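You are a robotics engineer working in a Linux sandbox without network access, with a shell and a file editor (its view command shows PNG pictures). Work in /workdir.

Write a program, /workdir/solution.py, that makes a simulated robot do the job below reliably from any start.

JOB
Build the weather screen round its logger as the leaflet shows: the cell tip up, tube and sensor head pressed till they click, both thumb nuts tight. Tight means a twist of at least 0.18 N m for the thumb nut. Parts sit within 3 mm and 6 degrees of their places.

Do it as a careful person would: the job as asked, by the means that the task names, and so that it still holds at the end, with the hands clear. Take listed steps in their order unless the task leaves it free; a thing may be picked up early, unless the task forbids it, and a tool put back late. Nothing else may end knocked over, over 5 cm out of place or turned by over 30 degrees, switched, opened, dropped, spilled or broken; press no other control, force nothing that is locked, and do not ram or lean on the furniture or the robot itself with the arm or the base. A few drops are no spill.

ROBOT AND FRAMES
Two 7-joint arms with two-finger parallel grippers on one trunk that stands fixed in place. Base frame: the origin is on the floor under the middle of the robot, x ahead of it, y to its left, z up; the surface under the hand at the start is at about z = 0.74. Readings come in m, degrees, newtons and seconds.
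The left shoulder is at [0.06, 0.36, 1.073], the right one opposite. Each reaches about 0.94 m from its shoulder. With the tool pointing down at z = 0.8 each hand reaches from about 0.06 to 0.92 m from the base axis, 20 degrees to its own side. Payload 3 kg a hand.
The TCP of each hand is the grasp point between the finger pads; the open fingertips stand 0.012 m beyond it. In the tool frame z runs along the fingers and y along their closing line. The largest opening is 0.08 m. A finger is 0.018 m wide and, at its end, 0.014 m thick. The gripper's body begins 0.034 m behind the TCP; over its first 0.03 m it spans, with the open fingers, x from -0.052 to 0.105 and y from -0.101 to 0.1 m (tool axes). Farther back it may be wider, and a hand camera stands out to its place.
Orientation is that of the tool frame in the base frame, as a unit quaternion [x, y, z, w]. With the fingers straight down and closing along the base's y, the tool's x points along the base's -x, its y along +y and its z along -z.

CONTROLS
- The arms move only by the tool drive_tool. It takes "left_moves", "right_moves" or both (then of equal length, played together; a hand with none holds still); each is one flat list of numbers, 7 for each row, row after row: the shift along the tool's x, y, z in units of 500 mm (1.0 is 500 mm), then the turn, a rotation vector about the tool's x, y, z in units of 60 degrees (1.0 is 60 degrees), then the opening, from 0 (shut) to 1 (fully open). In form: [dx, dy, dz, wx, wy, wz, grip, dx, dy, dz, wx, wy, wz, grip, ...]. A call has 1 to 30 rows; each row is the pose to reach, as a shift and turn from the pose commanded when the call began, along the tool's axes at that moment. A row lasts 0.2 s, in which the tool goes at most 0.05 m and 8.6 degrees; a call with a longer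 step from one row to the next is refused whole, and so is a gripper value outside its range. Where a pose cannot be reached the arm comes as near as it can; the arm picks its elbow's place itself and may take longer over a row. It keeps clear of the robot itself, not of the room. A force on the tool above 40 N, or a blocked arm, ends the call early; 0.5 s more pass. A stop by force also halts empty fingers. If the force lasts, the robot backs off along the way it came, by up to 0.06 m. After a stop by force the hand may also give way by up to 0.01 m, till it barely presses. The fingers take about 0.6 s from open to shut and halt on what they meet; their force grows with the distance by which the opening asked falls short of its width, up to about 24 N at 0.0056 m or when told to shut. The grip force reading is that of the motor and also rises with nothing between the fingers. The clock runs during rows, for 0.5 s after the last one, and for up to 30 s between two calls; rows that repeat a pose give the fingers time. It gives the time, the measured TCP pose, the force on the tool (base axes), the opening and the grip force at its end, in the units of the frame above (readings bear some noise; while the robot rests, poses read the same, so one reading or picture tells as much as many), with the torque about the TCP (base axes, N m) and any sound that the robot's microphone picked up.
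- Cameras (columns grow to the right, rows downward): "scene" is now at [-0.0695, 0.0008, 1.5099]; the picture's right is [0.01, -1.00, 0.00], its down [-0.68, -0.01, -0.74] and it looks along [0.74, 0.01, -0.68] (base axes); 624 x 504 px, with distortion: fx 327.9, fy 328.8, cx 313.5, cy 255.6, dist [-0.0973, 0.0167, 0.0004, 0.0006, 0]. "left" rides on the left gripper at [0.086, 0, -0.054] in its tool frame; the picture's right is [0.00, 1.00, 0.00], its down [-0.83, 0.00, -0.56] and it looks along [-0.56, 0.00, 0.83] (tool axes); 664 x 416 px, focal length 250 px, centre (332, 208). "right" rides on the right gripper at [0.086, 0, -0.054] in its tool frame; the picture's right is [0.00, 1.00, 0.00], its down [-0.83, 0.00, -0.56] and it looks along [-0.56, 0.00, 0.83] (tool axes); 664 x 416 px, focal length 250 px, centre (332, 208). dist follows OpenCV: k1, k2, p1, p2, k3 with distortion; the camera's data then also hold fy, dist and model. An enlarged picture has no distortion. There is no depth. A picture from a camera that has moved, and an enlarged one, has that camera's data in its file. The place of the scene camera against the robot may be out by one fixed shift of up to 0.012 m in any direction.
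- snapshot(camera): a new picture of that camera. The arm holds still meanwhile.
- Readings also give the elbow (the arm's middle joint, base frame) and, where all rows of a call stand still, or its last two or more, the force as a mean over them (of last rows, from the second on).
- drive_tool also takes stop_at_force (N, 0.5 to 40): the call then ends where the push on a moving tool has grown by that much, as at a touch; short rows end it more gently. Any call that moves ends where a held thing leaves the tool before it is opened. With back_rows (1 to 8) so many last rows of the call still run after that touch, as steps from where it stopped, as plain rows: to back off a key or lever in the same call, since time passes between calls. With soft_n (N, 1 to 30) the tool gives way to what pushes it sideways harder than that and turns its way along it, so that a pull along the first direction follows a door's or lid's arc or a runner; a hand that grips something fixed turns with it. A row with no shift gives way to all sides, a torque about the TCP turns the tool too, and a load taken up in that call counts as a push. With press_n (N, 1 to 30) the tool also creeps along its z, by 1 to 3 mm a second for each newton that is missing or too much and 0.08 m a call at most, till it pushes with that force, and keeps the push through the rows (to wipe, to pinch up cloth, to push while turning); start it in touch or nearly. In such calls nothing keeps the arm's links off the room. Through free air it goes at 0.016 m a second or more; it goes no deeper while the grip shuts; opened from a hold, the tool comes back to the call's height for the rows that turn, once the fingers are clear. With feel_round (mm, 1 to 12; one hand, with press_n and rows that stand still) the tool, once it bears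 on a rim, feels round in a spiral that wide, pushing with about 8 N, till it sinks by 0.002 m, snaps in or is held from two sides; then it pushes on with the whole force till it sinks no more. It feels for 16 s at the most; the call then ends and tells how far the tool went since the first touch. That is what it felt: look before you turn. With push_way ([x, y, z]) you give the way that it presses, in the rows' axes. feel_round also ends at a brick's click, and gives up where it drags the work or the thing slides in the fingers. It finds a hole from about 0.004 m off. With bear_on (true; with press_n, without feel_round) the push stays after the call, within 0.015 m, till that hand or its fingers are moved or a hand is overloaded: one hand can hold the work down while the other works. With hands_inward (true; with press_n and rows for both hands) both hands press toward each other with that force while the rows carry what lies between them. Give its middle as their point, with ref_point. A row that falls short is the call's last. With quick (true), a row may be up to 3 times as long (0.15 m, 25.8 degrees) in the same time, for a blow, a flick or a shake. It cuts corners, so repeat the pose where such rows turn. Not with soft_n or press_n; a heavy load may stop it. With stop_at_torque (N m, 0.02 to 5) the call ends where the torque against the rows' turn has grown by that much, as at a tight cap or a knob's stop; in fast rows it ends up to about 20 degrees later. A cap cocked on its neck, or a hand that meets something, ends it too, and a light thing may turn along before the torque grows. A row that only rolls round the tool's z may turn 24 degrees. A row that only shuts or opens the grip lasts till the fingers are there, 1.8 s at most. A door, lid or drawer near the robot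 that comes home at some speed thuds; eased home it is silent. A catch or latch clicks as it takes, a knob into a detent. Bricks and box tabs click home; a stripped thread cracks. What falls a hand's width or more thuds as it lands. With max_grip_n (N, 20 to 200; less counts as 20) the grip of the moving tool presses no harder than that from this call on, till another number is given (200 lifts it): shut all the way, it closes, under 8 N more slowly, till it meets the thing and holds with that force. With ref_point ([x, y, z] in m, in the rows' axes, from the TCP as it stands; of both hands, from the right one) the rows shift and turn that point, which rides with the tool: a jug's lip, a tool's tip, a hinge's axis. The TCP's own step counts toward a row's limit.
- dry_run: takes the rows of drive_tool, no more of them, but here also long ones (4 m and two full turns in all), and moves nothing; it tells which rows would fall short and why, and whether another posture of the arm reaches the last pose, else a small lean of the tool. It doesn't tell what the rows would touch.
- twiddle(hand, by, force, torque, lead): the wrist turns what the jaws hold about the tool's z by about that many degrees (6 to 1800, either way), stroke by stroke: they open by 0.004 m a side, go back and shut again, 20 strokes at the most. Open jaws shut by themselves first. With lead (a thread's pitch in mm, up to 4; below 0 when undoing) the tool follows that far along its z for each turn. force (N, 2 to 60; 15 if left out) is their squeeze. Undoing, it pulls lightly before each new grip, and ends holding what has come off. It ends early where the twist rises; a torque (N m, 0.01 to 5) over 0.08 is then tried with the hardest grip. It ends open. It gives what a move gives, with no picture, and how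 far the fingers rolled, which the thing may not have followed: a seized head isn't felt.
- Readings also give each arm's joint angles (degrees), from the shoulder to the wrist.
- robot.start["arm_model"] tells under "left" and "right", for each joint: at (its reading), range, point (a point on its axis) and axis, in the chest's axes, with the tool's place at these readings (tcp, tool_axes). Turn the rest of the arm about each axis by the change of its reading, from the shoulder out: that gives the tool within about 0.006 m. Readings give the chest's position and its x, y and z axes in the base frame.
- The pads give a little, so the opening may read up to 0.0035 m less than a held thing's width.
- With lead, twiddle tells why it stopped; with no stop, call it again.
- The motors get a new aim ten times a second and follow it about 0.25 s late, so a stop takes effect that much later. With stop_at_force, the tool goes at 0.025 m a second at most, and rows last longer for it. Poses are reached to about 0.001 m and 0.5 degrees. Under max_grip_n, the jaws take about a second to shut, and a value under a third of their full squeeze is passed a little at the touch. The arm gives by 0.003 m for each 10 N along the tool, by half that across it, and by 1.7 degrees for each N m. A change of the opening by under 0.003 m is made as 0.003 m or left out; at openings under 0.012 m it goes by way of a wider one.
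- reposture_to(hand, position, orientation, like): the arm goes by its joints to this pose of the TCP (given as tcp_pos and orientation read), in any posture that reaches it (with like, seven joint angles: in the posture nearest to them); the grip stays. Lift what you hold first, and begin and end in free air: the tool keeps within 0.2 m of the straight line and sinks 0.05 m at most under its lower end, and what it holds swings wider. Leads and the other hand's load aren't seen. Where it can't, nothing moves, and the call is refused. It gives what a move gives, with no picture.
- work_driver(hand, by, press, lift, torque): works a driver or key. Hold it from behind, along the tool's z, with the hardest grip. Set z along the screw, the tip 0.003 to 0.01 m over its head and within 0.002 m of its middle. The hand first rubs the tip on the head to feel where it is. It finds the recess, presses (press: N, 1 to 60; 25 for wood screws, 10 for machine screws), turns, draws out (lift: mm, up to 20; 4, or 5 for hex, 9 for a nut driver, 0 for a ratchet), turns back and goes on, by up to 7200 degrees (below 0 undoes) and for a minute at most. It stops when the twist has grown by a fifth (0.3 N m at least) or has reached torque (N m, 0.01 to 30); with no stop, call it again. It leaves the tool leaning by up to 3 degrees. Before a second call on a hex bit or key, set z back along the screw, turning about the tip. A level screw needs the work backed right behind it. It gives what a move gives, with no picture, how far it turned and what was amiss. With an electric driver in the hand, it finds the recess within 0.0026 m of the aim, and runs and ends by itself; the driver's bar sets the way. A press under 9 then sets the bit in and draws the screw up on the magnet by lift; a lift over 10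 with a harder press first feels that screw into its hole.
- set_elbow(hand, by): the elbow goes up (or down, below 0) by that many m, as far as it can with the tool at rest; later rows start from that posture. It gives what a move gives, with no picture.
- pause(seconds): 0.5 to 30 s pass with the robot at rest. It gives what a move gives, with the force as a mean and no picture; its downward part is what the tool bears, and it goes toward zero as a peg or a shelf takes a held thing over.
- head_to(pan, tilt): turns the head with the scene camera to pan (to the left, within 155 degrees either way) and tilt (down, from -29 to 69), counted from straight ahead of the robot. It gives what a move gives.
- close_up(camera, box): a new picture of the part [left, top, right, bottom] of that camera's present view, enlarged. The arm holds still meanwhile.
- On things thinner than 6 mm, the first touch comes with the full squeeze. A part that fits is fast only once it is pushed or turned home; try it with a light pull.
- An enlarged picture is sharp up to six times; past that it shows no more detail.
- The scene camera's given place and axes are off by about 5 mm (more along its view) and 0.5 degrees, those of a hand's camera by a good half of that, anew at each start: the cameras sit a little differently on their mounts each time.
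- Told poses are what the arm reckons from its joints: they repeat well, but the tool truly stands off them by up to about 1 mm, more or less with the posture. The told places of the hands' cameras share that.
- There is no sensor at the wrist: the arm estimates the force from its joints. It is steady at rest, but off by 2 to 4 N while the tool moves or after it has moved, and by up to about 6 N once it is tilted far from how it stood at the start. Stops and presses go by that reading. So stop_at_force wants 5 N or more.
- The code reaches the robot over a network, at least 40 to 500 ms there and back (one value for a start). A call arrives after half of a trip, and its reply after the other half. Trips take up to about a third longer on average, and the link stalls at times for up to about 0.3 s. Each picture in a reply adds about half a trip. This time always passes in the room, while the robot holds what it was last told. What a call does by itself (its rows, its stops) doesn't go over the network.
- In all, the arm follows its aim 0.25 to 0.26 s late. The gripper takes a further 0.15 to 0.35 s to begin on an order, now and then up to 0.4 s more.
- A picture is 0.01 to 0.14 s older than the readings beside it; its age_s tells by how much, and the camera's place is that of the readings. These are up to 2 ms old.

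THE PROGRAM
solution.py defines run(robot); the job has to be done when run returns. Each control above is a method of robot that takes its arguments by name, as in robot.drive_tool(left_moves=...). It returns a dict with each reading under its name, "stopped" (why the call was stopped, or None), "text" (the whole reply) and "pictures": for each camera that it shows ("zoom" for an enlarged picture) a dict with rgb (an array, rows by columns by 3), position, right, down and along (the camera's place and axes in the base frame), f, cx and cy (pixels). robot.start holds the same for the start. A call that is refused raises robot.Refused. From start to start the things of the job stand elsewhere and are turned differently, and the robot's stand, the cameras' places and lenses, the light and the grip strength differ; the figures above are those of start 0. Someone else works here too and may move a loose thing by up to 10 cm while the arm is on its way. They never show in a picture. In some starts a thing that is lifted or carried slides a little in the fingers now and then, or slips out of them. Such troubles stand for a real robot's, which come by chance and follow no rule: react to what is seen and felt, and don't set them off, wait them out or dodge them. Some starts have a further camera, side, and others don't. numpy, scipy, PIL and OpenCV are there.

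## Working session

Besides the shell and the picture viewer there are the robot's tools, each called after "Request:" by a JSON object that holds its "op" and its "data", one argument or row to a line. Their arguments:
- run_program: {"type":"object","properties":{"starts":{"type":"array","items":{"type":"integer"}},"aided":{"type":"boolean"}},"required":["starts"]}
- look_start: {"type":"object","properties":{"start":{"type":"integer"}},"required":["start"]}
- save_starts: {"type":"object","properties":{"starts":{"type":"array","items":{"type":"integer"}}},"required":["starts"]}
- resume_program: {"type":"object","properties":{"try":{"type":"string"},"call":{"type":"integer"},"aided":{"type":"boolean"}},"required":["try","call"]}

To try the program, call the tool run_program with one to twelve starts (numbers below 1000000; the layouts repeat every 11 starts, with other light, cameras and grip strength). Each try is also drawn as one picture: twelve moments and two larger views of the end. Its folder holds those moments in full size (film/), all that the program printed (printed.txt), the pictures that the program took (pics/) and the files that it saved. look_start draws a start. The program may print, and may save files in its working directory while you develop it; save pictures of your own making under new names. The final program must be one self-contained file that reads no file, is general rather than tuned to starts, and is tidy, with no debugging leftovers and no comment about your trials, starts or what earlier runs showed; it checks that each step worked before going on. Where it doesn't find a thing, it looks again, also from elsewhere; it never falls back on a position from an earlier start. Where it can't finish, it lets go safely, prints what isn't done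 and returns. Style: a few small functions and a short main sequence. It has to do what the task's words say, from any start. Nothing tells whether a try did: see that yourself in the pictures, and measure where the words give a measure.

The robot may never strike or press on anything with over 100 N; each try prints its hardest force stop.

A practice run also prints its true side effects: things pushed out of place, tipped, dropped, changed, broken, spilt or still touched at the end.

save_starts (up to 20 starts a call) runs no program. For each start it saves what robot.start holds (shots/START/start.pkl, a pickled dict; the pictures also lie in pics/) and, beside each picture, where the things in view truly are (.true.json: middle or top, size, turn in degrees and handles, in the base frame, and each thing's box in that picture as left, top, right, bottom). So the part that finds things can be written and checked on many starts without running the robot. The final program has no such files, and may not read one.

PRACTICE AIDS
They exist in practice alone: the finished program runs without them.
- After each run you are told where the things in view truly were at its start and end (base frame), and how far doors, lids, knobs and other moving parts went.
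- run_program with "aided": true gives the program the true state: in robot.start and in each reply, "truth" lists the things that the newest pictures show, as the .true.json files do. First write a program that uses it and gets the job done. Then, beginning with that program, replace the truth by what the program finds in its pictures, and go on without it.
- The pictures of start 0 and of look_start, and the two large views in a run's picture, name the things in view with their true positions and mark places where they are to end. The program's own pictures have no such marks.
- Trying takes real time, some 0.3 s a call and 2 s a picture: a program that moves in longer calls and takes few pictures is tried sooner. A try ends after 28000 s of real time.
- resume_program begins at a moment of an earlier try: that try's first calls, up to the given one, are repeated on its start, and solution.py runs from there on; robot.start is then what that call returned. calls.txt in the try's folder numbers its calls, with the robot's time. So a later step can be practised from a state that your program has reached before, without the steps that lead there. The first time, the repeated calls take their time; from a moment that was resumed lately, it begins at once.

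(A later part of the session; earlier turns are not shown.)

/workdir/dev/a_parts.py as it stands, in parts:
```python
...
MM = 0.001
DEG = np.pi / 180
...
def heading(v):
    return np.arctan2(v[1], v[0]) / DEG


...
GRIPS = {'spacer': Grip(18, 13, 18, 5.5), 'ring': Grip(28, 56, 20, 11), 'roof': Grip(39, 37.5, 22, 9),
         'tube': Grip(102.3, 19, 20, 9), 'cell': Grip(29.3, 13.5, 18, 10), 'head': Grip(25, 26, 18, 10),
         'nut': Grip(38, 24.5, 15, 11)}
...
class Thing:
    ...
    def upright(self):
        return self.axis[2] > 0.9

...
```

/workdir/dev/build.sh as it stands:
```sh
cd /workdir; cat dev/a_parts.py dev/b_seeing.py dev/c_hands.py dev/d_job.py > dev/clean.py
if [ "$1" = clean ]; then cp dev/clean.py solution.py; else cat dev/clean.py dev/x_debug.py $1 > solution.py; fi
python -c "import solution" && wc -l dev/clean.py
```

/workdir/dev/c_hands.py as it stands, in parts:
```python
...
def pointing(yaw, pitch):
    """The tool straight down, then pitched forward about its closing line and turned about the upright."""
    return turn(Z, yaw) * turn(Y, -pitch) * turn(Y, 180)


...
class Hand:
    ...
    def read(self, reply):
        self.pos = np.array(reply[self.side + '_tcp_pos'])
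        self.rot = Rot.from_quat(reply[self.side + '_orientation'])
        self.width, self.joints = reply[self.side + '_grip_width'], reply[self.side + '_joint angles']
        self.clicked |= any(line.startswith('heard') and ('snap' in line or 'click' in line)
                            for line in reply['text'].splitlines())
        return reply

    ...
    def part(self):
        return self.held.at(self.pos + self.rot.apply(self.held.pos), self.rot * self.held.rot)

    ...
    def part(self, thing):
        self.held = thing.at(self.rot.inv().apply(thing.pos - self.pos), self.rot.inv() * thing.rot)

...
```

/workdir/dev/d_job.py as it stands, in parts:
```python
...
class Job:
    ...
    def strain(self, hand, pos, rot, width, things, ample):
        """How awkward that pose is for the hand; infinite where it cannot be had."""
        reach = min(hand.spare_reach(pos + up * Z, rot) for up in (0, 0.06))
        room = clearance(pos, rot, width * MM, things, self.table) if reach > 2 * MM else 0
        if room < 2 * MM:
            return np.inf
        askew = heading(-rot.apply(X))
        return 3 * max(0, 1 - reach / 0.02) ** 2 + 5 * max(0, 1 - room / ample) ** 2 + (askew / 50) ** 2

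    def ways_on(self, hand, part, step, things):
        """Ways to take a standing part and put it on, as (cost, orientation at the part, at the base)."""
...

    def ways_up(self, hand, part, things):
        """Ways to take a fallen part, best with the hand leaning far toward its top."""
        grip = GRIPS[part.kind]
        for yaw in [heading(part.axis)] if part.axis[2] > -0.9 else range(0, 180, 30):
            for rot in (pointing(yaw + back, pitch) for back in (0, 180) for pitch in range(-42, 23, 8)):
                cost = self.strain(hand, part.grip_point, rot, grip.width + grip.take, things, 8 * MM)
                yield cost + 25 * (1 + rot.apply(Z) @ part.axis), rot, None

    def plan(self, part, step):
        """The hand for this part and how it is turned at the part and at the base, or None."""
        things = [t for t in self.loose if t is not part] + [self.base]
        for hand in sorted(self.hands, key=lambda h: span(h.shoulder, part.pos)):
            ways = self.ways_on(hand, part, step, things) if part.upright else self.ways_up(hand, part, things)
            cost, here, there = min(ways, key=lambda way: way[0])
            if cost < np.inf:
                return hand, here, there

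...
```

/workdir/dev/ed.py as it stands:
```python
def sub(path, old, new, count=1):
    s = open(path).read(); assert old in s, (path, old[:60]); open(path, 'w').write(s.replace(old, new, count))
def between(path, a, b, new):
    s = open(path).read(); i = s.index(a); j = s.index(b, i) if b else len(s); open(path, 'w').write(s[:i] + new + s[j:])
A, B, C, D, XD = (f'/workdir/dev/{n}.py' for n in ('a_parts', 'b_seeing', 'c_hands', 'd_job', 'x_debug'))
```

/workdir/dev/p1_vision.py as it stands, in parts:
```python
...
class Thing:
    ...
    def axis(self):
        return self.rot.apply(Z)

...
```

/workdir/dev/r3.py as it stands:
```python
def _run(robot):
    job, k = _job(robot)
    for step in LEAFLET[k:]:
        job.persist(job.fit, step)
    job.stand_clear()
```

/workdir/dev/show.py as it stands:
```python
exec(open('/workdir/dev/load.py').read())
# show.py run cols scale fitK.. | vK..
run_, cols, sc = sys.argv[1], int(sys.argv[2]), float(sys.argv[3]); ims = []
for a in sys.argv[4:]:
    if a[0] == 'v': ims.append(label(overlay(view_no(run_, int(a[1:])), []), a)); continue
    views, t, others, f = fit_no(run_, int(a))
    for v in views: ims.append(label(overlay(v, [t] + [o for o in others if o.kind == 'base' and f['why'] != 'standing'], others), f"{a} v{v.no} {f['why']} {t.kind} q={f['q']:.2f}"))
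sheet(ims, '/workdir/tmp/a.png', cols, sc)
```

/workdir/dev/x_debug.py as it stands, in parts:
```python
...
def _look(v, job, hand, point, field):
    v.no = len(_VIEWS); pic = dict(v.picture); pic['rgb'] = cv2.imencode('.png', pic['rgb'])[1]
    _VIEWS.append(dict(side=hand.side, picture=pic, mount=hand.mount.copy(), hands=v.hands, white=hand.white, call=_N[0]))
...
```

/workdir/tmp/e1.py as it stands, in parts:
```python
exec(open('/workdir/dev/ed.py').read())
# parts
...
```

```bash
cd /workdir && ls dev | tr '\n' ' ' && wc -l dev/[a-d]_*.py solution.py && grep -c "by_its_band" dev/b_seeing.py && grep -n "way if part.upright" dev/d_job.py && ls -la runs/024_start50 runs/031_start50 runs/020_start53 | head -40
```

```text
_resume.py a_parts.py b_seeing.py base_left.pkl base_right.pkl brief.py build.sh c_hands.py clean.py d_job.py dbg.py e1.py e2.py e3.py e4.py e5.py e5lib.py e6.py e7.py e8.py e9.py ed.py fit0.py last.sh lib0.py lib1.py load.py m_base.py m_parts.py meas.py mkresume.py mont.py p1_vision.py r1.py r2.py r3.py show.py survey_data.py t1.py t10.py t11.py t12.py t13.py t14.py t14b.py t15.py t16.py t17.py t18.py t18b.py t19.py t2.py t3.py t4.py t5.py t6.py t7.py t8.py t9.py x_data.py x_debug.py    229 dev/a_parts.py
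   330 dev/b_seeing.py
   144 dev/c_hands.py
   403 dev/d_job.py
  1209 solution.py
  2315 total
2
163:        if hand.lower(way if part.upright else way + 4 * MM, 3 * MM) < way - 3 * MM:
runs/020_start53:
total 1600
drwxr-xr-x  2 agent agent    4096 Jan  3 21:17 .
drwxr-xr-x 70 agent agent    4096 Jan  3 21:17 ..
-rw-r--r--  1 agent agent   18896 Jan  1  1970 calls.txt
-rw-r--r--  1 agent agent 1504146 Jan  1  1970 film.png
-rw-r--r--  1 agent agent   42826 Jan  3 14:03 log.txt
-rw-r--r--  1 agent agent     470 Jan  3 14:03 printed.txt
-rw-r--r--  1 agent agent   51855 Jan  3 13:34 solution.py

runs/024_start50:
total 1572
drwxr-xr-x  2 agent agent    4096 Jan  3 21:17 .
drwxr-xr-x 70 agent agent    4096 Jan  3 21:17 ..
-rw-r--r--  1 agent agent   11324 Jan  1  1970 calls.txt
-rw-r--r--  1 agent agent 1482859 Jan  1  1970 film.png
-rw-r--r--  1 agent agent   38259 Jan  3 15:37 log.txt
-rw-r--r--  1 agent agent      39 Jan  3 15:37 printed.txt
-rw-r--r--  1 agent agent   54519 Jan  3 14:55 solution.py

runs/031_start50:
total 34356
drwxr-xr-x  2 agent agent     4096 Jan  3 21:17 .
drwxr-xr-x 70 agent agent     4096 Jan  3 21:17 ..
-rw-r--r--  1 agent agent    17272 Jan  1  1970 calls.txt
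-rw-r--r--  1 agent agent  1536379 Jan  1  1970 film.png
-rw-r--r--  1 agent agent 33481201 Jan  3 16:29 log.pkl
-rw-r--r--  1 agent agent    55030 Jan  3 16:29 log.txt
-rw-r--r--  1 agent agent      714 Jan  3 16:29 printed.txt
-rw-r--r--  1 agent agent    63394 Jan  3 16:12 solution.py
```

```bash
cd /workdir && mkdir -p tmp && cat > tmp/e12.py <<'E'
exec(open('/workdir/dev/ed.py').read())
between(D, "    def ways_up(self", "    def plan(self", '''    def ways_up(self, hand, part, things):
        """Ways to take a fallen part, best those from which the hand can pitch it farthest toward upright."""
        grip, yaws = GRIPS[part.kind], [heading(part.axis)] if part.axis[2] > -0.9 else range(0, 360, 30)
        for yaw, (back, last), pitch in itertools.product(yaws, [(0, 25), (180, -42)], range(-42, 23, 8)):
            rot = pointing(yaw + back, pitch)
            cost = self.strain(hand, part.grip_point, rot, grip.width + grip.take, things, 8 * MM)
            yield cost - 30 * np.sin(abs(last - pitch) * DEG), rot, None

''')
sub(D, '''        if room < 2 * MM:
            return np.inf
        askew = heading(-rot.apply(X))
''', '''        askew = heading(-rot.apply(X))
        if room < 2 * MM or abs(askew) > 95:
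            return np.inf
''')
sub(XD, "cv2.imencode('.png', pic['rgb'])[1]", "cv2.imencode('.jpg', pic['rgb'], [cv2.IMWRITE_JPEG_QUALITY, 96, cv2.IMWRITE_JPEG_SAMPLING_FACTOR, cv2.IMWRITE_JPEG_SAMPLING_FACTOR_444])[1]")
E
python tmp/e12.py; python dev/mkresume.py 031_start50 487 dev/r3.py
```

```text
1106 dev/clean.py
state of call 487 step 14
```

Request:
{"op": "resume_program", "data": {
  "try": "031_start50",
  "call": 485
}}

```text
start 50: the program ran to its end; ended at 949 s after 58 calls; force stops 1, the hardest at 75 N; side effects: none; picture: runs/033_start50/film.png
truly, at the start (base frame, m): screen base middle [0.788, -0.02, 0.808], turned -79.0 degrees; louvre ring middle [0.667, 0.161, 0.752], turned -81.0 degrees; louvre ring middle [0.666, 0.337, 0.752], turned -98.0 degrees; louvre ring middle [0.845, 0.17, 0.752], turned -70.0 degrees; louvre ring middle [0.826, 0.366, 0.752], turned -83.0 degrees; screen roof middle [0.808, -0.203, 0.759], turned -77.0 degrees; spacer middle [0.607, -0.129, 0.757], turned -88.0 degrees; spacer middle [0.609, -0.179, 0.757], turned -88.0 degrees; spacer middle [0.611, -0.229, 0.757], turned -88.0 degrees; spacer middle [0.613, -0.279, 0.757], turned -88.0 degrees; spacer middle [0.615, -0.329, 0.757], turned -88.0 degrees; spacer middle [0.657, -0.127, 0.757], turned -88.0 degrees; spacer middle [0.659, -0.177, 0.757], turned -88.0 degrees; spacer middle [0.661, -0.227, 0.757], turned -88.0 degrees; spacer middle [0.663, -0.277, 0.757], turned -88.0 degrees; spacer middle [0.665, -0.327, 0.757], turned -88.0 degrees
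truly, at the end (base frame, m): screen base middle [0.788, -0.02, 0.808], turned -79.0 degrees; louvre ring middle [0.788, -0.02, 0.805], turned -79.0 degrees; louvre ring middle [0.788, -0.02, 0.823], turned -79.0 degrees; louvre ring middle [0.788, -0.019, 0.787], turned -79.0 degrees; louvre ring middle [0.602, -0.47, 0.752], turned -55.0 degrees; screen roof middle [0.808, -0.203, 0.759], turned -77.0 degrees; spacer middle [0.796, -0.062, 0.816], turned -88.0 degrees; spacer middle [0.796, -0.062, 0.834], turned -88.0 degrees; spacer middle [0.615, -0.328, 0.757], turned -88.0 degrees; spacer middle [0.779, 0.023, 0.834], turned -95.0 degrees; spacer middle [0.63, -0.198, 0.755], turned -120.0 degrees; logger cell middle [0.596, -0.481, 0.747], turned 102.0 degrees; logger tube middle [0.588, 0.029, 0.751], turned 47.0 degrees; sensor head middle [0.6, -0.024, 0.754], turned -144.0 degrees; thumb nut middle [0.722, -0.346, 0.751], turned -16.0 degrees; thumb nut middle [0.669, 0.083, 0.758], turned -24.0 degrees
obot))
    ~~~~^^^^^^^^^^^^^^^^^^
  File "solution.py", line 1208, in _run
    job.persist(job.fit, step)
    ~~~~~~~~~~~^^^^^^^^^^^^^^^
  File "solution.py", line 1079, in persist
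    raise last
  File "solution.py", line 1071, in persist
    self.recover()
    ~~~~~~~~~~~~^^
  File "solution.py", line 1060, in recover
    self.locate()
    ~~~~~~~~~~~^^
  File "solution.py", line 1025, in locate
    raise Setback('the base is not where it was')
<run_path>.Setback: the base is not where it was

cpu 29 ['SETBACK the fingers met something on the way down to the head call 514', 'SETBACK the base is not where it was call 525', 'SETBACK the base is not where it was call 535', 'SETBACK the base is not where it was call 545']
```

```bash
cd /workdir && grep -v "base \[" runs/033_start50/log.txt | grep -E "STEP|plan|survey|#|set_down|lower|SETB|slowmove|wound" | cut -c1-230 | head -22; python dev/show.py 033_start50 2 0.8 v0 v1
```

```text
 838.3 STEP 14 Step(kind='head', x=0, mouth=135.3, leave=117.5, home=117.5) call 489 q3 [1, -15]
 844.5 survey v0 right (0.66, 0.3) roof(809,-201,740) spacer(609,-22,740) spacer(600,-29,740) spacer(616,-327,749) ring(603,-470,740)
 855.0 survey v1 left (0.66, 0.3) roof(809,-201,740) spacer(609,-22,740) spacer(600,-29,740) spacer(616,-327,749) ring(603,-470,740) nut(670,82,740)
 862.8 survey v2 right (0.87, 0.3) spacer(609,-22,740) spacer(600,-29,740) spacer(616,-327,749) ring(603,-470,740) nut(670,82,740) roof(809,-201,740)
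 871.4 survey v3 left (0.87, 0.3) spacer(609,-22,740) spacer(600,-29,740) spacer(616,-327,749) ring(603,-470,740) nut(670,82,740) roof(809,-201,740)
 878.1 survey v4 right (0.76, 0.0) spacer(609,-22,740) spacer(600,-29,740) spacer(616,-327,749) ring(603,-470,740) roof(809,-201,740) head_(758,7,755) nut(670,85,740) head_(965,-153,755)
 878.1  plan head [758.2   7.  755. ] tilt [-53.1  21.5] yaw -21.7 None
 878.1  plan head [ 964.8 -152.9  754.6] tilt [11.  56.2] yaw -124.2 None
 887.8 survey v5 left (0.76, 0.0) spacer(616,-327,749) ring(603,-470,740) roof(809,-201,740) head_(965,-153,755) head_(606,-32,754) nut(669,84,740)
 887.8  plan head [605.6 -32.3 754.5] tilt [-33.1  46.8] yaw -54.8 ('right', '(-55,22)', False)
 904.4    #514 right [596.9 -18.  774.8] w 44.0 F [0.6, -1.2, 1.5] ["stopped in row 8 (right hand): the force on the tool changed by as much as was asked; the commanded pose now lies on the row's line, as far along as t"]
 904.4   lower 35.4 -> 13.3
 904.4 SETBACK the fingers met something on the way down to the head call 514
 916.7 SETBACK the base is not where it was call 525
 930.9 SETBACK the base is not where it was call 535
 945.2 SETBACK the base is not where it was call 545
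```

View /workdir/tmp/a.png

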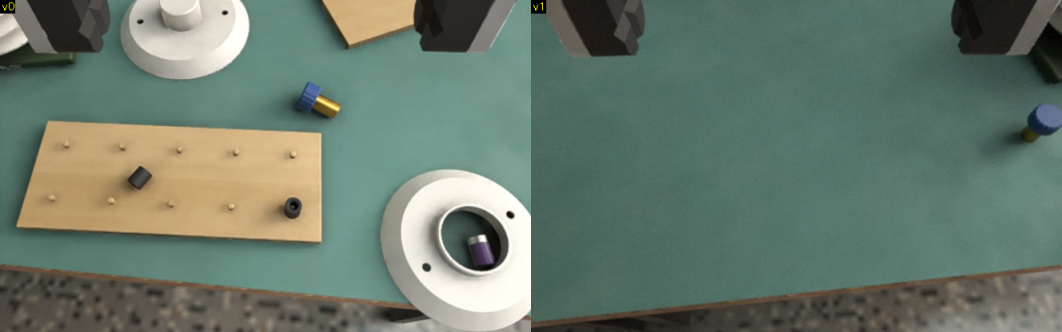

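```bash
cd /workdir && sh dev/build.sh && wc -l solution.py && cat dev/build.sh && cat dev/a_parts.py
```

```text
1106 dev/clean.py
1193 solution.py
cd /workdir; cat dev/a_parts.py dev/b_seeing.py dev/c_hands.py dev/d_job.py > dev/clean.py
if [ "$1" = clean ]; then cp dev/clean.py solution.py; else cat dev/clean.py dev/x_debug.py $1 > solution.py; fi
python -c "import solution" && wc -l dev/clean.py
"""Builds the weather screen round its logger.

Every part is a turned solid of known profile. The hand cameras find it by its colour and measure it
by fitting its outline: on the table, in the fingers, and again once it is in place. While one hand
sets a part, the other watches from the side. Lengths are in metres, tables in millimetres.
"""
import contextlib
import itertools
from collections import namedtuple
from functools import cached_property

import cv2
import numpy as np
from scipy.optimize import least_squares
from scipy.spatial.transform import Rotation as Rot

MM = 0.001
DEG = np.pi / 180
X, Y, Z = np.eye(3)
LEVEL = Rot.identity()


class Setback(Exception):
    """A step did not work out."""


def unit(v):
    return v / np.maximum(np.linalg.norm(v, axis=-1, keepdims=True), 1e-12)


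def turn(axis, degrees):
    return Rot.from_rotvec(axis * degrees * DEG)


def heading(v):
    return np.arctan2(v[1], v[0]) / DEG


def round_z(count):
    """So many level directions, evenly spread."""
    a = np.linspace(0, 2 * np.pi, count, endpoint=False)
    return np.c_[np.cos(a), np.sin(a), 0 * a]


def span(a, b):
    """Level distance between two points."""
    return float(np.hypot(a[0] - b[0], a[1] - b[1]))


def half_turn(degrees):
    """The same line's angle, between -90 and 90 degrees."""
    return (degrees + 90) % 180 - 90


# ---------------------------------------------------------------- the parts

class Solid:
    """A turned solid. The profile (r, z) runs out along the bottom, up the wall and in along the top;
    creases are the numbers of those corners that show as lines also inside the outline, and stripes
    the heights of lines on its wall, which show where that is seen squarely from near by."""

    def __init__(self, profile, creases=(), stripes=()):
        self.rz, self.creases, self.stripes = np.array(profile, float) * MM, creases, stripes
        step = np.roll(self.rz, -1, 0) - self.rz
        self.normals = unit(np.c_[step[:, 1], -step[:, 0]])
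        self.radius, self.height = self.rz.max(0)
        self.grid = np.zeros((int(self.height * 1e4) + 4, int(self.radius * 1e4) + 3), np.uint8)
        cv2.fillPoly(self.grid, [np.rint(self.rz * 1e4 + [0, 1]).astype(np.int32)], 1)

    def contains(self, p):
        row = np.clip(p[..., 2] * 1e4 + 1.5, 0, self.grid.shape[0] - 1).astype(int)
        col = np.clip(np.hypot(p[..., 0], p[..., 1]) * 1e4, 0, self.grid.shape[1] - 1).astype(int)
        return self.grid[row, col] > 0

    def edges(self, eye):
        """Rows of (point, tangent, outward normal) on the lines that show from the eye."""
        far, ahead = np.hypot(eye[0], eye[1]), np.arctan2(eye[1], eye[0])
        rows = []
        for k, (r, z) in enumerate(self.rz):
            (r2, z2), pair = self.rz[(k + 1) % len(self.rz)], self.normals[[k - 1, k]]
            if r > 0:
                a = np.linspace(0, 2 * np.pi, int(np.clip(r * 5000, 16, 90)), endpoint=False)
                facing = pair[:, :1] * (far * np.cos(a) - r) + pair[:, 1:] * (eye[2] - z) > 0
                convex = pair[0, 0] * pair[1, 1] > pair[0, 1] * pair[1, 0]
                a = ahead + a[(facing[0] != facing[1]) & convex | facing.all(0) & (k in self.creases)]
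                out, (nr, nz) = np.c_[np.cos(a), np.sin(a), 0 * a], unit(pair.sum(0))
                rows.append(np.stack([out * r + z * Z, np.cross(Z, out), out * nr + nz * Z], 1))
            nr, nz = pair[1]
            count = min(int(np.hypot(r2 - r, z2 - z) / MM), 50)
            cosine = (r - nz / nr * (eye[2] - z)) / max(far, 1e-6) if nr > 0.1 else 2
            if abs(cosine) < 1 and count > 1:
                a = ahead + np.repeat([1, -1], count) * np.arccos(cosine)
                s = np.tile((np.arange(count) + 0.5) / count, 2)[:, None]
                out = np.c_[np.cos(a), np.sin(a), 0 * a]
                along = out * (r2 - r) + (z2 - z) * Z
                rows.append(np.stack([out * r + z * Z + s * along, unit(along), out * nr + nz * Z], 1))
        a = np.linspace(-1, 1, 21)
        a = ahead + a[(np.cos(a) * far > 0.7 * np.linalg.norm(eye)) & (far < 0.2)]
        out = np.c_[np.cos(a), np.sin(a), 0 * a]
        rows += [np.stack([out * self.radius + z * MM * Z, np.cross(Z, out), out], 1) for z in self.stripes]
        return np.concatenate(rows)


TABLE, BOARD = 0.74, 9 * MM
ROD_X, ROD_TOP, DISC_TOP, PLATE_TOP = 43 * MM, 136.5 * MM, 31 * MM, 14.6 * MM
SKIRT = [(53, 12.2), (65, 0), (67.6, 0), (67.6, 1), (54.2, 14.6)]
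ROD = Solid([(0, 0), (3, 0), (3, 104), (1.9, 105.5), (0, 105.5)])
SOLIDS = {
    'base': Solid([(0, 28.3), (56, 28.3), (56, 31), (15, 31), (15, 52.5), (10.7, 52.5), (10.7, 31), (0, 31)]),
    'ring': Solid([(25.7, 12.2)] + SKIRT + [(28.6, 14.6), (28.6, 23.4), (25.7, 23.4)], creases=(5,)),
    'roof': Solid([(0, 12.2)] + SKIRT + [(19.2, 14.6), (19.2, 38), (0, 38)], creases=(5,)),
    'spacer': Solid([(3.4, 0), (6.5, 0), (7, 0.5), (7, 15.5), (6.5, 16), (3.4, 16)]),
    'tube': Solid([(0, 0), (9, 0), (10, 1), (10, 83), (12.4, 83), (12.4, 87.3), (10, 87.3), (10, 95), (0, 95)]),
    'cell': Solid([(0, 0), (6.5, 0), (7.25, 0.8), (7.25, 23.3), (6.2, 24.3), (0, 24.3)]),
    'head': Solid([(0, 0), (13, 0), (13.4, 0.4), (13.4, 22.2), (12.4, 23.2), (0, 23.2)], stripes=(10.8, 13.8, 16.8)),
    'nut': Solid([(0, 0), (7.5, 0), (7.5, 23.4), (12.2, 23.4), (12.8, 24), (12.8, 36), (11.8, 37), (0, 37)]),
}
# Each part's colour, and the height (mm) at which it shows best.
LOOKS = {'base': ('white', 31), 'ring': ('white', 13), 'roof': ('white', 13), 'spacer': ('grey', 12),
         'head': ('grey', 20), 'cell': ('violet', 20), 'tube': ('orange', 85), 'nut': ('blue', 34)}
# Colours as logarithms: lightness against the table, red against green, blue against green.
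TINTS = [('grey', (-1.0, 0, -0.02)), ('grey', (-0.15, 0, 0.02)), ('violet', (-0.45, 0.22, 0.3)),
         ('blue', (-0.4, -0.33, 0.45)), ('orange', (-0.7, 0.6, -0.62)), ('white', (0.45, 0, 0)),
         ('board', (0.1, 0.17, -0.24)), ('table', (-0.2, -0.3, 0))]
# How a part is held, in mm: the TCP's height over its bottom, the width between the fingers, and how much
# wider they open to take it and to leave it.
Grip = namedtuple('Grip', 'height width take leave')
GRIPS = {'spacer': Grip(18, 13, 18, 5.5), 'ring': Grip(28, 56, 20, 11), 'roof': Grip(39, 37.5, 22, 9),
         'tube': Grip(102.3, 19, 20, 9), 'cell': Grip(29.3, 13.5, 18, 10), 'head': Grip(25, 26, 18, 10),
         'nut': Grip(38, 24.5, 15, 11)}
FINGERTIPS = 15 * MM
# The leaflet, in mm from the middle of the base's bottom: each part's place along the rods' line, and the
# height of its bottom where it begins to go on, where it is let go, and where it is home.
Step = namedtuple('Step', 'kind x mouth leave home')
STOREY, RODS = 18.3, (-43, 43)


def spacers(storey):
    home = 31 + STOREY * storey
    return [Step('spacer', x, 136.5, max(home + 8, 96.5), home) for x in RODS]


def plate(kind, storey):
    home = 35 + STOREY * storey
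    return [Step(kind, 0, 124.3, max(home, 85.5), home)]


LEAFLET = [step for storey in range(4) for step in spacers(storey) + plate('ring', storey)]
LEAFLET += [Step('tube', 0, 52.5, 30.7, 30.7), Step('cell', 0, 125.7, 111, 111), Step('head', 0, 135.3, 117.5, 117.5)]
LEAFLET += spacers(4) + plate('roof', 4) + [Step('nut', x, 136.5, 129, 129) for x in RODS]
TIGHT_NUTS = [Step('nut', x, 129, 122.8, 122.8) for x in RODS]
CLICKING = ('tube', 'head')


class Thing:
    """A part at a pose: pos is the middle of its bottom, and its x runs through the rods' holes.
    Its pieces are solids at their offsets; the base gains one for each part that is put on."""

    def __init__(self, kind, pos, rot=LEVEL, pieces=None):
        self.kind, self.pos, self.rot, self.solid = kind, np.array(pos, float), rot, SOLIDS[kind]
        rods = [(ROD, side * ROD_X * X + DISC_TOP * Z) for side in (1, -1) if kind == 'base']
        self.pieces = pieces or [(self.solid, 0 * Z)] + rods
        self.wide = kind in ('base', 'ring', 'roof')

    @property
    def axis(self):
        return self.rot.apply(Z)

    @property
    def yaw(self):
        return heading(self.rot.apply(X))

    @property
    def top(self):
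        return max(at[2] + solid.height for solid, at in self.pieces)

    @property
    def upright(self):
        return self.axis[2] > 0.9

    @property
    def levels(self):
        """The heights of its lowest and its highest point."""
        along, across = self.solid.rz[:, 1] * self.axis[2], self.solid.rz[:, 0] * np.hypot(*self.axis[:2])
        return self.pos[2] + (along - across).min(), self.pos[2] + (along + across).max()

    @property
    def middle(self):
        return self.world(self.solid.height / 2 * Z)

    @property
    def grip_point(self):
        if self.upright:
            return self.world(GRIPS[self.kind].height * MM * Z)
        x, y, z = self.world(0.75 * self.solid.height * Z)
        return np.array([x, y, max(z, self.levels[0] + FINGERTIPS)])

    @property
    def pivot(self):
        """The point just under its top, about which it would turn in the fingers."""
        return self.world((self.solid.height - 4 * MM) * Z)

    def world(self, local):
        return self.pos + local @ self.rot.as_matrix().T

    def local(self, points):
        return (points - self.pos) @ self.rot.as_matrix()

    def at(self, pos, rot):
        return Thing(self.kind, pos, rot, self.pieces)

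    def posts(self, *places):
        """Only its slim pieces at these places (mm) along its x."""
        slim = [(solid, at) for solid, at in self.pieces if solid.radius < 0.02 and round(at[0] / MM) in places]
        return Thing(self.kind, self.pos, self.rot, slim)

    def moved(self, step, axes=LEVEL):
        """Shifted by step[:3] and turned about its pivot by step[3:], both along the given axes."""
        spin = Rot.from_rotvec(axes.apply(step[3:]))
        return self.at(self.pivot + axes.apply(step[:3]) + spin.apply(self.pos - self.pivot), spin * self.rot)

    def contains(self, points):
        local = self.local(points)
        return np.any([solid.contains(local - at) for solid, at in self.pieces], 0)

    def edges(self, eye):
        return np.concatenate([solid.edges(self.local(eye) - at) + [at, 0 * Z, 0 * Z] for solid, at in self.pieces])
```

```bash
cd /workdir && cat dev/b_seeing.py
```

```text
# ---------------------------------------------------------------- seeing

class View:
    """A hand camera's picture. mount is how that camera sits off its told place (shift, turn);
    hands are the (position, orientation, boxes) of what stands in its way; white is its colour cast."""

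    def __init__(self, picture, mount=np.zeros(6), hands=(), white=np.zeros(3)):
        self.picture, self.hands, self.f = picture, hands, picture['f']
        self.centre = np.array([picture['cx'], picture['cy']]) - 0.5
        self.image = cv2.GaussianBlur(picture['rgb'].astype(np.float32), (0, 0), 0.7)
        self.log = np.log(self.image + 10) - np.float32(white)
        self.told = Rot.from_matrix(np.array([picture[k] for k in ('right', 'down', 'along')]).T)
        self.remount(mount)

    def remount(self, mount):
        self.eye = self.picture['position'] + self.told.apply(mount[:3])
        self.axes = (self.told * Rot.from_rotvec(mount[3:])).as_matrix()

    @property
    def frame(self):
        """Axes with z along the middle line of sight and a level x."""
        ahead = unit(self.axes @ [*(np.array(self.image.shape[1::-1]) / 2 - self.centre), self.f])
        across = unit(np.cross(ahead, Z))
        return Rot.from_matrix(np.c_[across, np.cross(ahead, across), ahead])

    def project(self, points):
        q = (points - self.eye) @ self.axes
        return q[..., :2] / np.maximum(q[..., 2:], 0.005) * self.f + self.centre

    def scale(self, point):
        """Pixels to a millimetre at that point."""
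        return self.f * MM / max((point - self.eye) @ self.axes[:, 2], 0.02)

    @cached_property
    def tints(self):
        """For each pixel, the number of the nearest colour in TINTS."""
        red, green, blue = self.log.transpose(2, 0, 1)
        table = red - green <= np.percentile(red - green, 25)
        colour = np.stack([green - np.median(green[table]), red - green, blue - green], -1)
        return np.argmin([np.linalg.norm((colour - tint) * [0.5, 1, 1], axis=-1) for _, tint in TINTS], 0)

    def mask(self, colour):
        return np.float32([name == colour for name, _ in TINTS])[self.tints]

    def frames(self, uv):
        return ((uv > 3) & (uv < np.array(self.image.shape[1::-1]) - 4)).all(-1)

    def shows(self, points):
        """Whether the points lie in the picture, with no hand in front of them."""
        shown = self.frames(self.project(points))
        for pos, rot, boxes in self.hands:
            eye, rays = rot.inv().apply(self.eye - pos), (points - self.eye) @ rot.as_matrix() + 1e-9
            for low, high in boxes:
                a, b = (low - eye) / rays, (high - eye) / rays
                enter, leave = np.minimum(a, b).max(-1), np.maximum(a, b).min(-1)
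                shown &= (enter > leave) | (enter < 0) | (enter > 1)
        return shown


def sample(image, uv):
    grid = uv.astype(np.float32).reshape(-1, uv.shape[-2], 2)
    values = cv2.remap(image, grid, None, cv2.INTER_LINEAR, borderMode=cv2.BORDER_REPLICATE)
    return values.reshape(uv.shape[:-1] + image.shape[2:])


def outline(view, thing, others=()):
    """The thing's lines that nothing hides: points in its own axes, and their normals in the picture."""
    local, tangent, outward = thing.edges(view.eye).transpose(1, 0, 2)
    start = thing.world(local + 0.4 * MM * outward)
    keep = view.shows(start)
    rays = start[keep, None] + unit(view.eye - start[keep])[:, None] * np.arange(1, 140, 1.5)[:, None] * MM
    near = [t for t in (thing, *others) if span(t.pos, thing.pos) < 0.2]
    keep[keep] = ~np.any([t.contains(rays).any(1) for t in near], 0)
    along = unit(view.project(thing.world(local + 1e-4 * tangent)) - view.project(thing.world(local)))
    return local[keep], along[keep, ::-1] * [1, -1]


def steps_over(**ranges):
    """All combinations of shifts (x, y, z, in mm) and turns (rx, ry, rz, in degrees), each (limit, step)."""
    values = []
    for name, size in zip(('x', 'y', 'z', 'rx', 'ry', 'rz'), (MM,) * 3 + (DEG,) * 3):
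        limit, step = ranges.get(name, (0, 1))
        values.append(np.arange(-limit, limit + step / 2, step) * size)
    return np.array(list(itertools.product(*values)))


def search(views, thing, steps, coarse, others=(), axes=LEVEL):
    """Of the given steps (shift, turn), the one that lays the thing's outline best on the pictures."""
    spins = Rot.from_rotvec(axes.apply(steps[:, 3:])).as_matrix().transpose(0, 2, 1)
    pivots = (thing.pivot + axes.apply(steps[:, :3]))[:, None]
    score = -0.03 * ((steps / (steps.max(0) + 1e-9)) ** 2).sum(1)
    for view in views:
        local, normal = (a[::1 + len(a) // 250] for a in outline(view, thing, others))
        if len(local) > 7:
            uv = view.project((thing.world(local) - thing.pivot) @ spins + pivots)
            width = max(1.0, 0.7 * coarse * view.scale(thing.pivot))
            smooth = cv2.GaussianBlur(view.log, (0, 0), width / 2)
            change = np.linalg.norm(sample(smooth, uv + width * normal) - sample(smooth, uv - width * normal), axis=-1)
            score += (np.tanh(change / 0.5) * view.frames(uv)).sum(1) / max(len(local), 80)
    return thing.moved(steps[score.argmax()], axes)


def match(view, thing, lines, reach):
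    """The picture's edges within reach pixels of the thing's lines, as (point, normal, pixel)."""
    local, normal = lines
    uv, s = view.project(thing.world(local)), np.arange(-reach - 1.5, reach + 1.6, 0.5)
    across = uv[:, None] + s[:, None] * normal[:, None]
    beside = (normal[:, ::-1] * [1, -1])[:, None]
    colour = np.mean([sample(view.image, across + k * beside) for k in (-1.5, 0, 1.5)], 0)
    slope, s = np.linalg.norm(colour[:, 4:] - colour[:, :-4], axis=2), s[3:-3]
    before, here, after = slope[:, :-2], slope[:, 1:-1], slope[:, 2:]
    peaks = here * (here >= before) * (here >= after) * (here > 9)
    pick = np.arange(len(uv)), (peaks * np.exp(-(s / reach) ** 2)).argmax(1)
    bend = np.minimum(before[pick] - 2 * here[pick] + after[pick], -1e-6)
    offset = s[pick[1]] + 0.25 * (before[pick] - after[pick]) / bend
    found = (peaks[pick] > 0) & view.frames(uv)
    return local[found], normal[found], (uv + offset[:, None] * normal)[found]


def misfit(view, thing, edges):
    local, normal, seen = edges
    return ((view.project(thing.world(local)) - seen) * normal).sum(1)


def tempered(errors, scale):
    """Errors whose squares grow only slowly beyond scale, so that stray edges count little."""
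    return np.sign(errors) * np.sqrt(np.log1p((errors / scale) ** 2))


def refine(views, thing, slack, others=(), axes=LEVEL):
    """Fits the outline; slack is how far (3 in mm, 3 in degrees) the pose may be out along the axes.
    Gives the thing and the share of its outline that lies on edges."""
    slack, x = np.array(slack) * np.repeat([MM, DEG], 3), np.zeros(6)
    sights = [(v, outline(v, thing, others), v.scale(thing.pivot)) for v in views]
    sights = [sight for sight in sights if len(sight[1][0]) > 11]
    if not sights:
        return thing, 0.0
    for mm in (2.0, 1.2, 0.7, 0.4, 0.4):
        reaches = [max(mm * pixels, 1 + 1.5 * mm) for _, _, pixels in sights]
        found = [(view, match(view, thing.moved(x * slack, axes), lines, reach), reach, len(lines[0]))
                 for (view, lines, _), reach in zip(sights, reaches)]

        def errors(x):
            trial = thing.moved(x * slack, axes)
            return np.concatenate([x] + [tempered(misfit(view, trial, edges), reach / 3) * mm * np.sqrt(250 / max(count, 50))
                                         for view, edges, reach, count in found])
        x = least_squares(errors, x, max_nfev=10).x
    thing = thing.moved(x * slack, axes)
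    good = sum((abs(misfit(view, thing, edges)) < reach / 2).sum() for view, edges, reach, _ in found)
    return thing, good / sum(count for *_, count in found)


def best(fits):
    return max(fits, key=lambda fit: fit[1], default=(None, 0))


def blobs(view, kind, ground, height=None):
    """Places on the ground over which, at that height, the picture has the colour and size of the kind."""
    radius, colour, height = SOLIDS[kind].radius, LOOKS[kind][0], height or LOOKS[kind][1] * MM
    middle = view.eye + view.axes[:, 2] * (ground - view.eye[2]) / view.axes[2, 2]
    offsets = np.arange(-0.3, 0.3, radius / 5)
    plane = np.stack(np.meshgrid(middle[0] + offsets, middle[1] + offsets, [ground + height]), -1)[:, :, 0]
    ink = cv2.GaussianBlur(view.mask(colour), (0, 0), view.scale(middle) * radius / MM / 10)
    ink, seen = sample(ink, view.project(plane)), np.float32(view.shows(plane))
    r = np.hypot(*np.mgrid[-9:10, -9:10]) / 5

    def mean(kernel):
        kernel = np.float32(kernel / kernel.sum())
        cover = cv2.filter2D(seen, -1, kernel)
        return cv2.filter2D(ink * seen, -1, kernel) / np.maximum(cover, 0.01), cover
    (inner, cover), (outer, _) = mean((r < 0.95) & (r >= 0.4 * (radius > 0.03))), mean((r > 1.15) & (r < 1.8))
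    contrast = (inner - outer) * (cover > 0.8)
    peaks = (contrast >= cv2.dilate(contrast, np.ones((11, 11)))) & (contrast > 0.35)
    return plane[peaks][np.argsort(-contrast[peaks])] - height * Z


def with_rods(view, base):
    """Turns the base so that its rods lie on the two upright streaks."""
    points = base.pos + round_z(360)[:, None] * ROD_X + np.arange(34, 134, 4)[:, None] * MM * Z
    side = unit(np.cross(points - view.eye, Z)) * 5.5 * MM
    here, left, right = (sample(view.log, view.project(points + k * side)) for k in (0, 1, -1))
    streak = np.tanh(np.minimum(*(np.linalg.norm(here - s, axis=-1) for s in (left, right))) / 0.3)
    return base.at(base.pos, turn(Z, streak.mean(1).reshape(2, -1).sum(0).argmax() - 180))


def with_holes(views, thing):
    """Turns a ring or roof about its axis so that its holes lie on the spots in its plain top, if any show."""
    rims = round_z(16) * np.array([2.4, 4.4])[:, None, None] * MM
    points = thing.world(round_z(720)[:, None, None] * ROD_X + PLATE_TOP * Z + rims)
    score = 0
    for view in views:
        inner, outer = sample(view.log, view.project(points)).transpose(1, 0, 2, 3)
        plain = np.median(outer, 1, keepdims=True)
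        spot, clutter = (np.tanh(np.linalg.norm(c - plain, axis=-1) / 0.2).mean(1) for c in (inner, outer))
        score += (np.maximum(spot - 1.5 * clutter, 0) * view.shows(points).all((1, 2))).reshape(2, -1).sum(0)
    if score.max() < 0.15:
        return thing
    near = score.argmax() + np.arange(-6, 7)
    yaw = np.average(near / 2, weights=np.maximum(score[near % 360] - score.max() / 2, 0))
    return thing.at(thing.pos, thing.rot * turn(Z, half_turn(yaw)))


def standing(view, thing, others=(), slack=1.0):
    """Measures a part that stands near where it is thought to be, at a height known to slack mm."""
    step, lean = 2 if thing.wide else 1, 1.5 * (thing.kind == 'tube')
    thing = search([view], thing, steps_over(x=(10 * step, step), y=(10 * step, step)), step, others)
    thing, quality = refine([view], thing, [5, 5, slack, lean, lean, 0], others)
    if thing.kind == 'base':
        return refine([view], with_rods(view, thing), [5, 5, slack, 0, 0, 5], others)
    return with_holes([view], thing) if thing.wide else thing, quality


def toppled(view, thing, others):
    """Measures a slim part that lies on its side or stands on its head about where the thing is."""
    half, fits = thing.solid.height / 2, []
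    for rot in [turn(X, 180)] + [turn(Z, yaw) * turn(Y, 90) for yaw in range(0, 360, 30)]:
        guess = thing.at(thing.middle - rot.apply(half * Z), rot)
        guess.pos[2] += thing.levels[0] - guess.levels[0]
        for step, angle in (max(half / MM / 6, 2), 8), (1, 2):
            guess = search([view], guess, steps_over(x=(6 * step, step), y=(6 * step, step), rz=(2 * angle, angle)), step, others)
        fits.append(refine([view], guess, [3, 3, 2, 1, 1, 5], others))
    return best(fits)


def by_its_band(view, cell):
    """Turns the cell end for end if its silver band, which is at its tip, shows at the other end."""
    around = turn(Z, heading(cell.local(view.eye))).apply(round_z(18)[np.arange(-2, 3)]) * cell.solid.radius
    wall = cell.world(around + np.array([3.5, 5, 19.3, 20.8])[:, None, None] * MM * Z)
    foot, tip = (sample(view.log, view.project(wall)) @ [0.5, -1, 0.5]).reshape(2, -1).mean(1)
    return cell.at(cell.world(cell.solid.height * Z), cell.rot * turn(X, 180)) if tip > foot + 0.05 else cell


def resting(view, thing, others):
    """Measures a loose part, which may have fallen over."""
    guess = thing if thing.upright else thing.at(np.r_[thing.middle[:2], thing.levels[0]], LEVEL)
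    seen, quality = standing(view, guess, others, 0.5)
    if not thing.wide and (quality < 0.75 or not thing.upright):
        fallen, rival = toppled(view, thing, others)
        if rival > max(quality + 0.08, 0.55):
            seen, quality = fallen, rival
    return by_its_band(view, seen) if thing.kind == 'cell' else seen, quality


def in_fingers(view, thing, tool, others):
    """Measures a held part, which may have slid or swung between the fingers."""
    fits = [(thing, 0), (search([view], thing, steps_over(x=(8, 1), z=(8, 1), ry=(20, 2.5)), 1, others, tool), 0)]
    for _ in range(2):
        fits = [refine([view], guess, [2, 1.5, 2, 0.7, 3, 0.7], others, tool) for guess, _ in fits]
    return best(fits)


def circle(view, image, thing, radius, height):
    """The image's values on a level circle round the thing's axis."""
    return sample(image, view.project(thing.world(round_z(24) * radius + height * Z)))


def looks_right(view, thing):
    """Whether the thing has its kind's colour; a ring also has a hole where the roof has none."""
    colour, height = LOOKS[thing.kind]
    body, middle = (circle(view, view.mask(colour), thing, k * thing.solid.radius, height * MM) for k in (0.7, 0.15))
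    return body.mean() > 0.5 and (not thing.wide or (middle.mean() > 0.5) == (thing.kind == 'roof'))


def on_ground(view, thing, table):
    """Sets the thing on the table or on a board, by the colour round it; None where it is on neither."""
    board, bare = (circle(view, view.mask(name), thing, thing.solid.radius + 9 * MM, 0).mean() for name in ('board', 'table'))
    thing.pos[2] = table + BOARD * (board > 0.5 * bare and not thing.wide)
    return thing if board + bare > 0.45 else None


def parts_in(view, kind, table, others):
    """The parts of that kind that stand in the picture."""
    things = [on_ground(view, Thing(kind, place), table) for place in blobs(view, kind, table + BOARD / 2)[:30]]
    fits = [standing(view, thing, others) for thing in things if thing]
    return [(thing, quality) for thing, quality in fits if quality > (0.45 if kind == 'tube' else 0.6) and looks_right(view, thing)]


def fallen_in(view, kind, table, others):
    """The parts of that kind that have fallen over in the picture; grey ones must fit well, as shadows are grey too."""
    things = [on_ground(view, Thing(kind, place), table) for place in blobs(view, kind, table + BOARD / 2, SOLIDS[kind].radius)[:12]]
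    fits = [resting(view, thing, others) for thing in things if thing]
    return [(thing, quality) for thing, quality in fits if not thing.upright and (quality > 0.8 or LOOKS[kind][0] != 'grey')]


def bare_places(view, table):
    """Places in the picture with nothing but the table round them."""
    grid = np.array(list(itertools.product(np.arange(0.5, 0.9, 0.04), np.arange(-0.5, 0.5, 0.04), [table])))
    points = grid[:, None] + np.concatenate([round_z(16) * r for r in (0.01, 0.025, 0.04)])
    return grid[(sample(view.mask('table'), view.project(points)) * view.shows(points)).mean(1) > 0.95]


def align(view, thing, others=()):
    """Shifts the view across its line of sight till it shows the thing just where that is reckoned to be;
    says how well it fits."""
    seen = search([view], thing, steps_over(x=(3, 1), y=(2, 1)), 1, others, view.frame)
    seen, quality = refine([view], seen, [1, 1, 0.2, 0, 0, 0], others, view.frame)
    view.eye = view.eye + thing.pos - seen.pos
    return quality


def triangulate(views, part, others):
    """Where the part is by these views; each counts most for the level direction across its line of sight."""
    rows, values = [0.15 * np.eye(3)], [0 * Z]
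    for view in views:
        eye = view.eye
        if align(view, part, others) > 0.35:
            rows.append(view.frame.as_matrix().T * [[1], [0.2], [0]])
            values.append(rows[-1] @ (eye - view.eye))
    shift = np.linalg.lstsq(np.concatenate(rows), np.concatenate(values), rcond=None)[0]
    return part.at(part.pos + shift, with_holes(views, part).rot if part.wide else part.rot)


def calibrate(views, base):
    """How the camera sits on its mount, and where the base is, from views of it from several sides."""
    slack, x = np.array([5, 5, 5, 1, 1, 1, 20, 20, 20, 0, 0, 10]) * np.tile(np.repeat([MM, DEG], 3), 2), np.zeros(12)
    fits = [standing(view, base, slack=5)[0] for view in views]
    for reach in (3.0, 2.0, 1.5):
        edges = [match(view, fit, outline(view, fit), reach) for view, fit in zip(views, fits)]

        def errors(x, loose=1):
            for view in views:
                view.remount((x * slack)[:6])
            trial = base.moved((x * slack)[6:])
            return np.concatenate([x] + [tempered(misfit(v, trial, e), loose * reach / 3) for v, e in zip(views, edges)])
        x = least_squares(errors, least_squares(errors, x, args=(8,)).x).x
        fits = [base.moved((x * slack)[6:])] * len(views)
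    quality = (abs(errors(x)[12:]) < 1).sum() / sum(len(outline(view, fits[0])[0]) for view in views)
    return (x * slack)[:6], fits[0], quality
```

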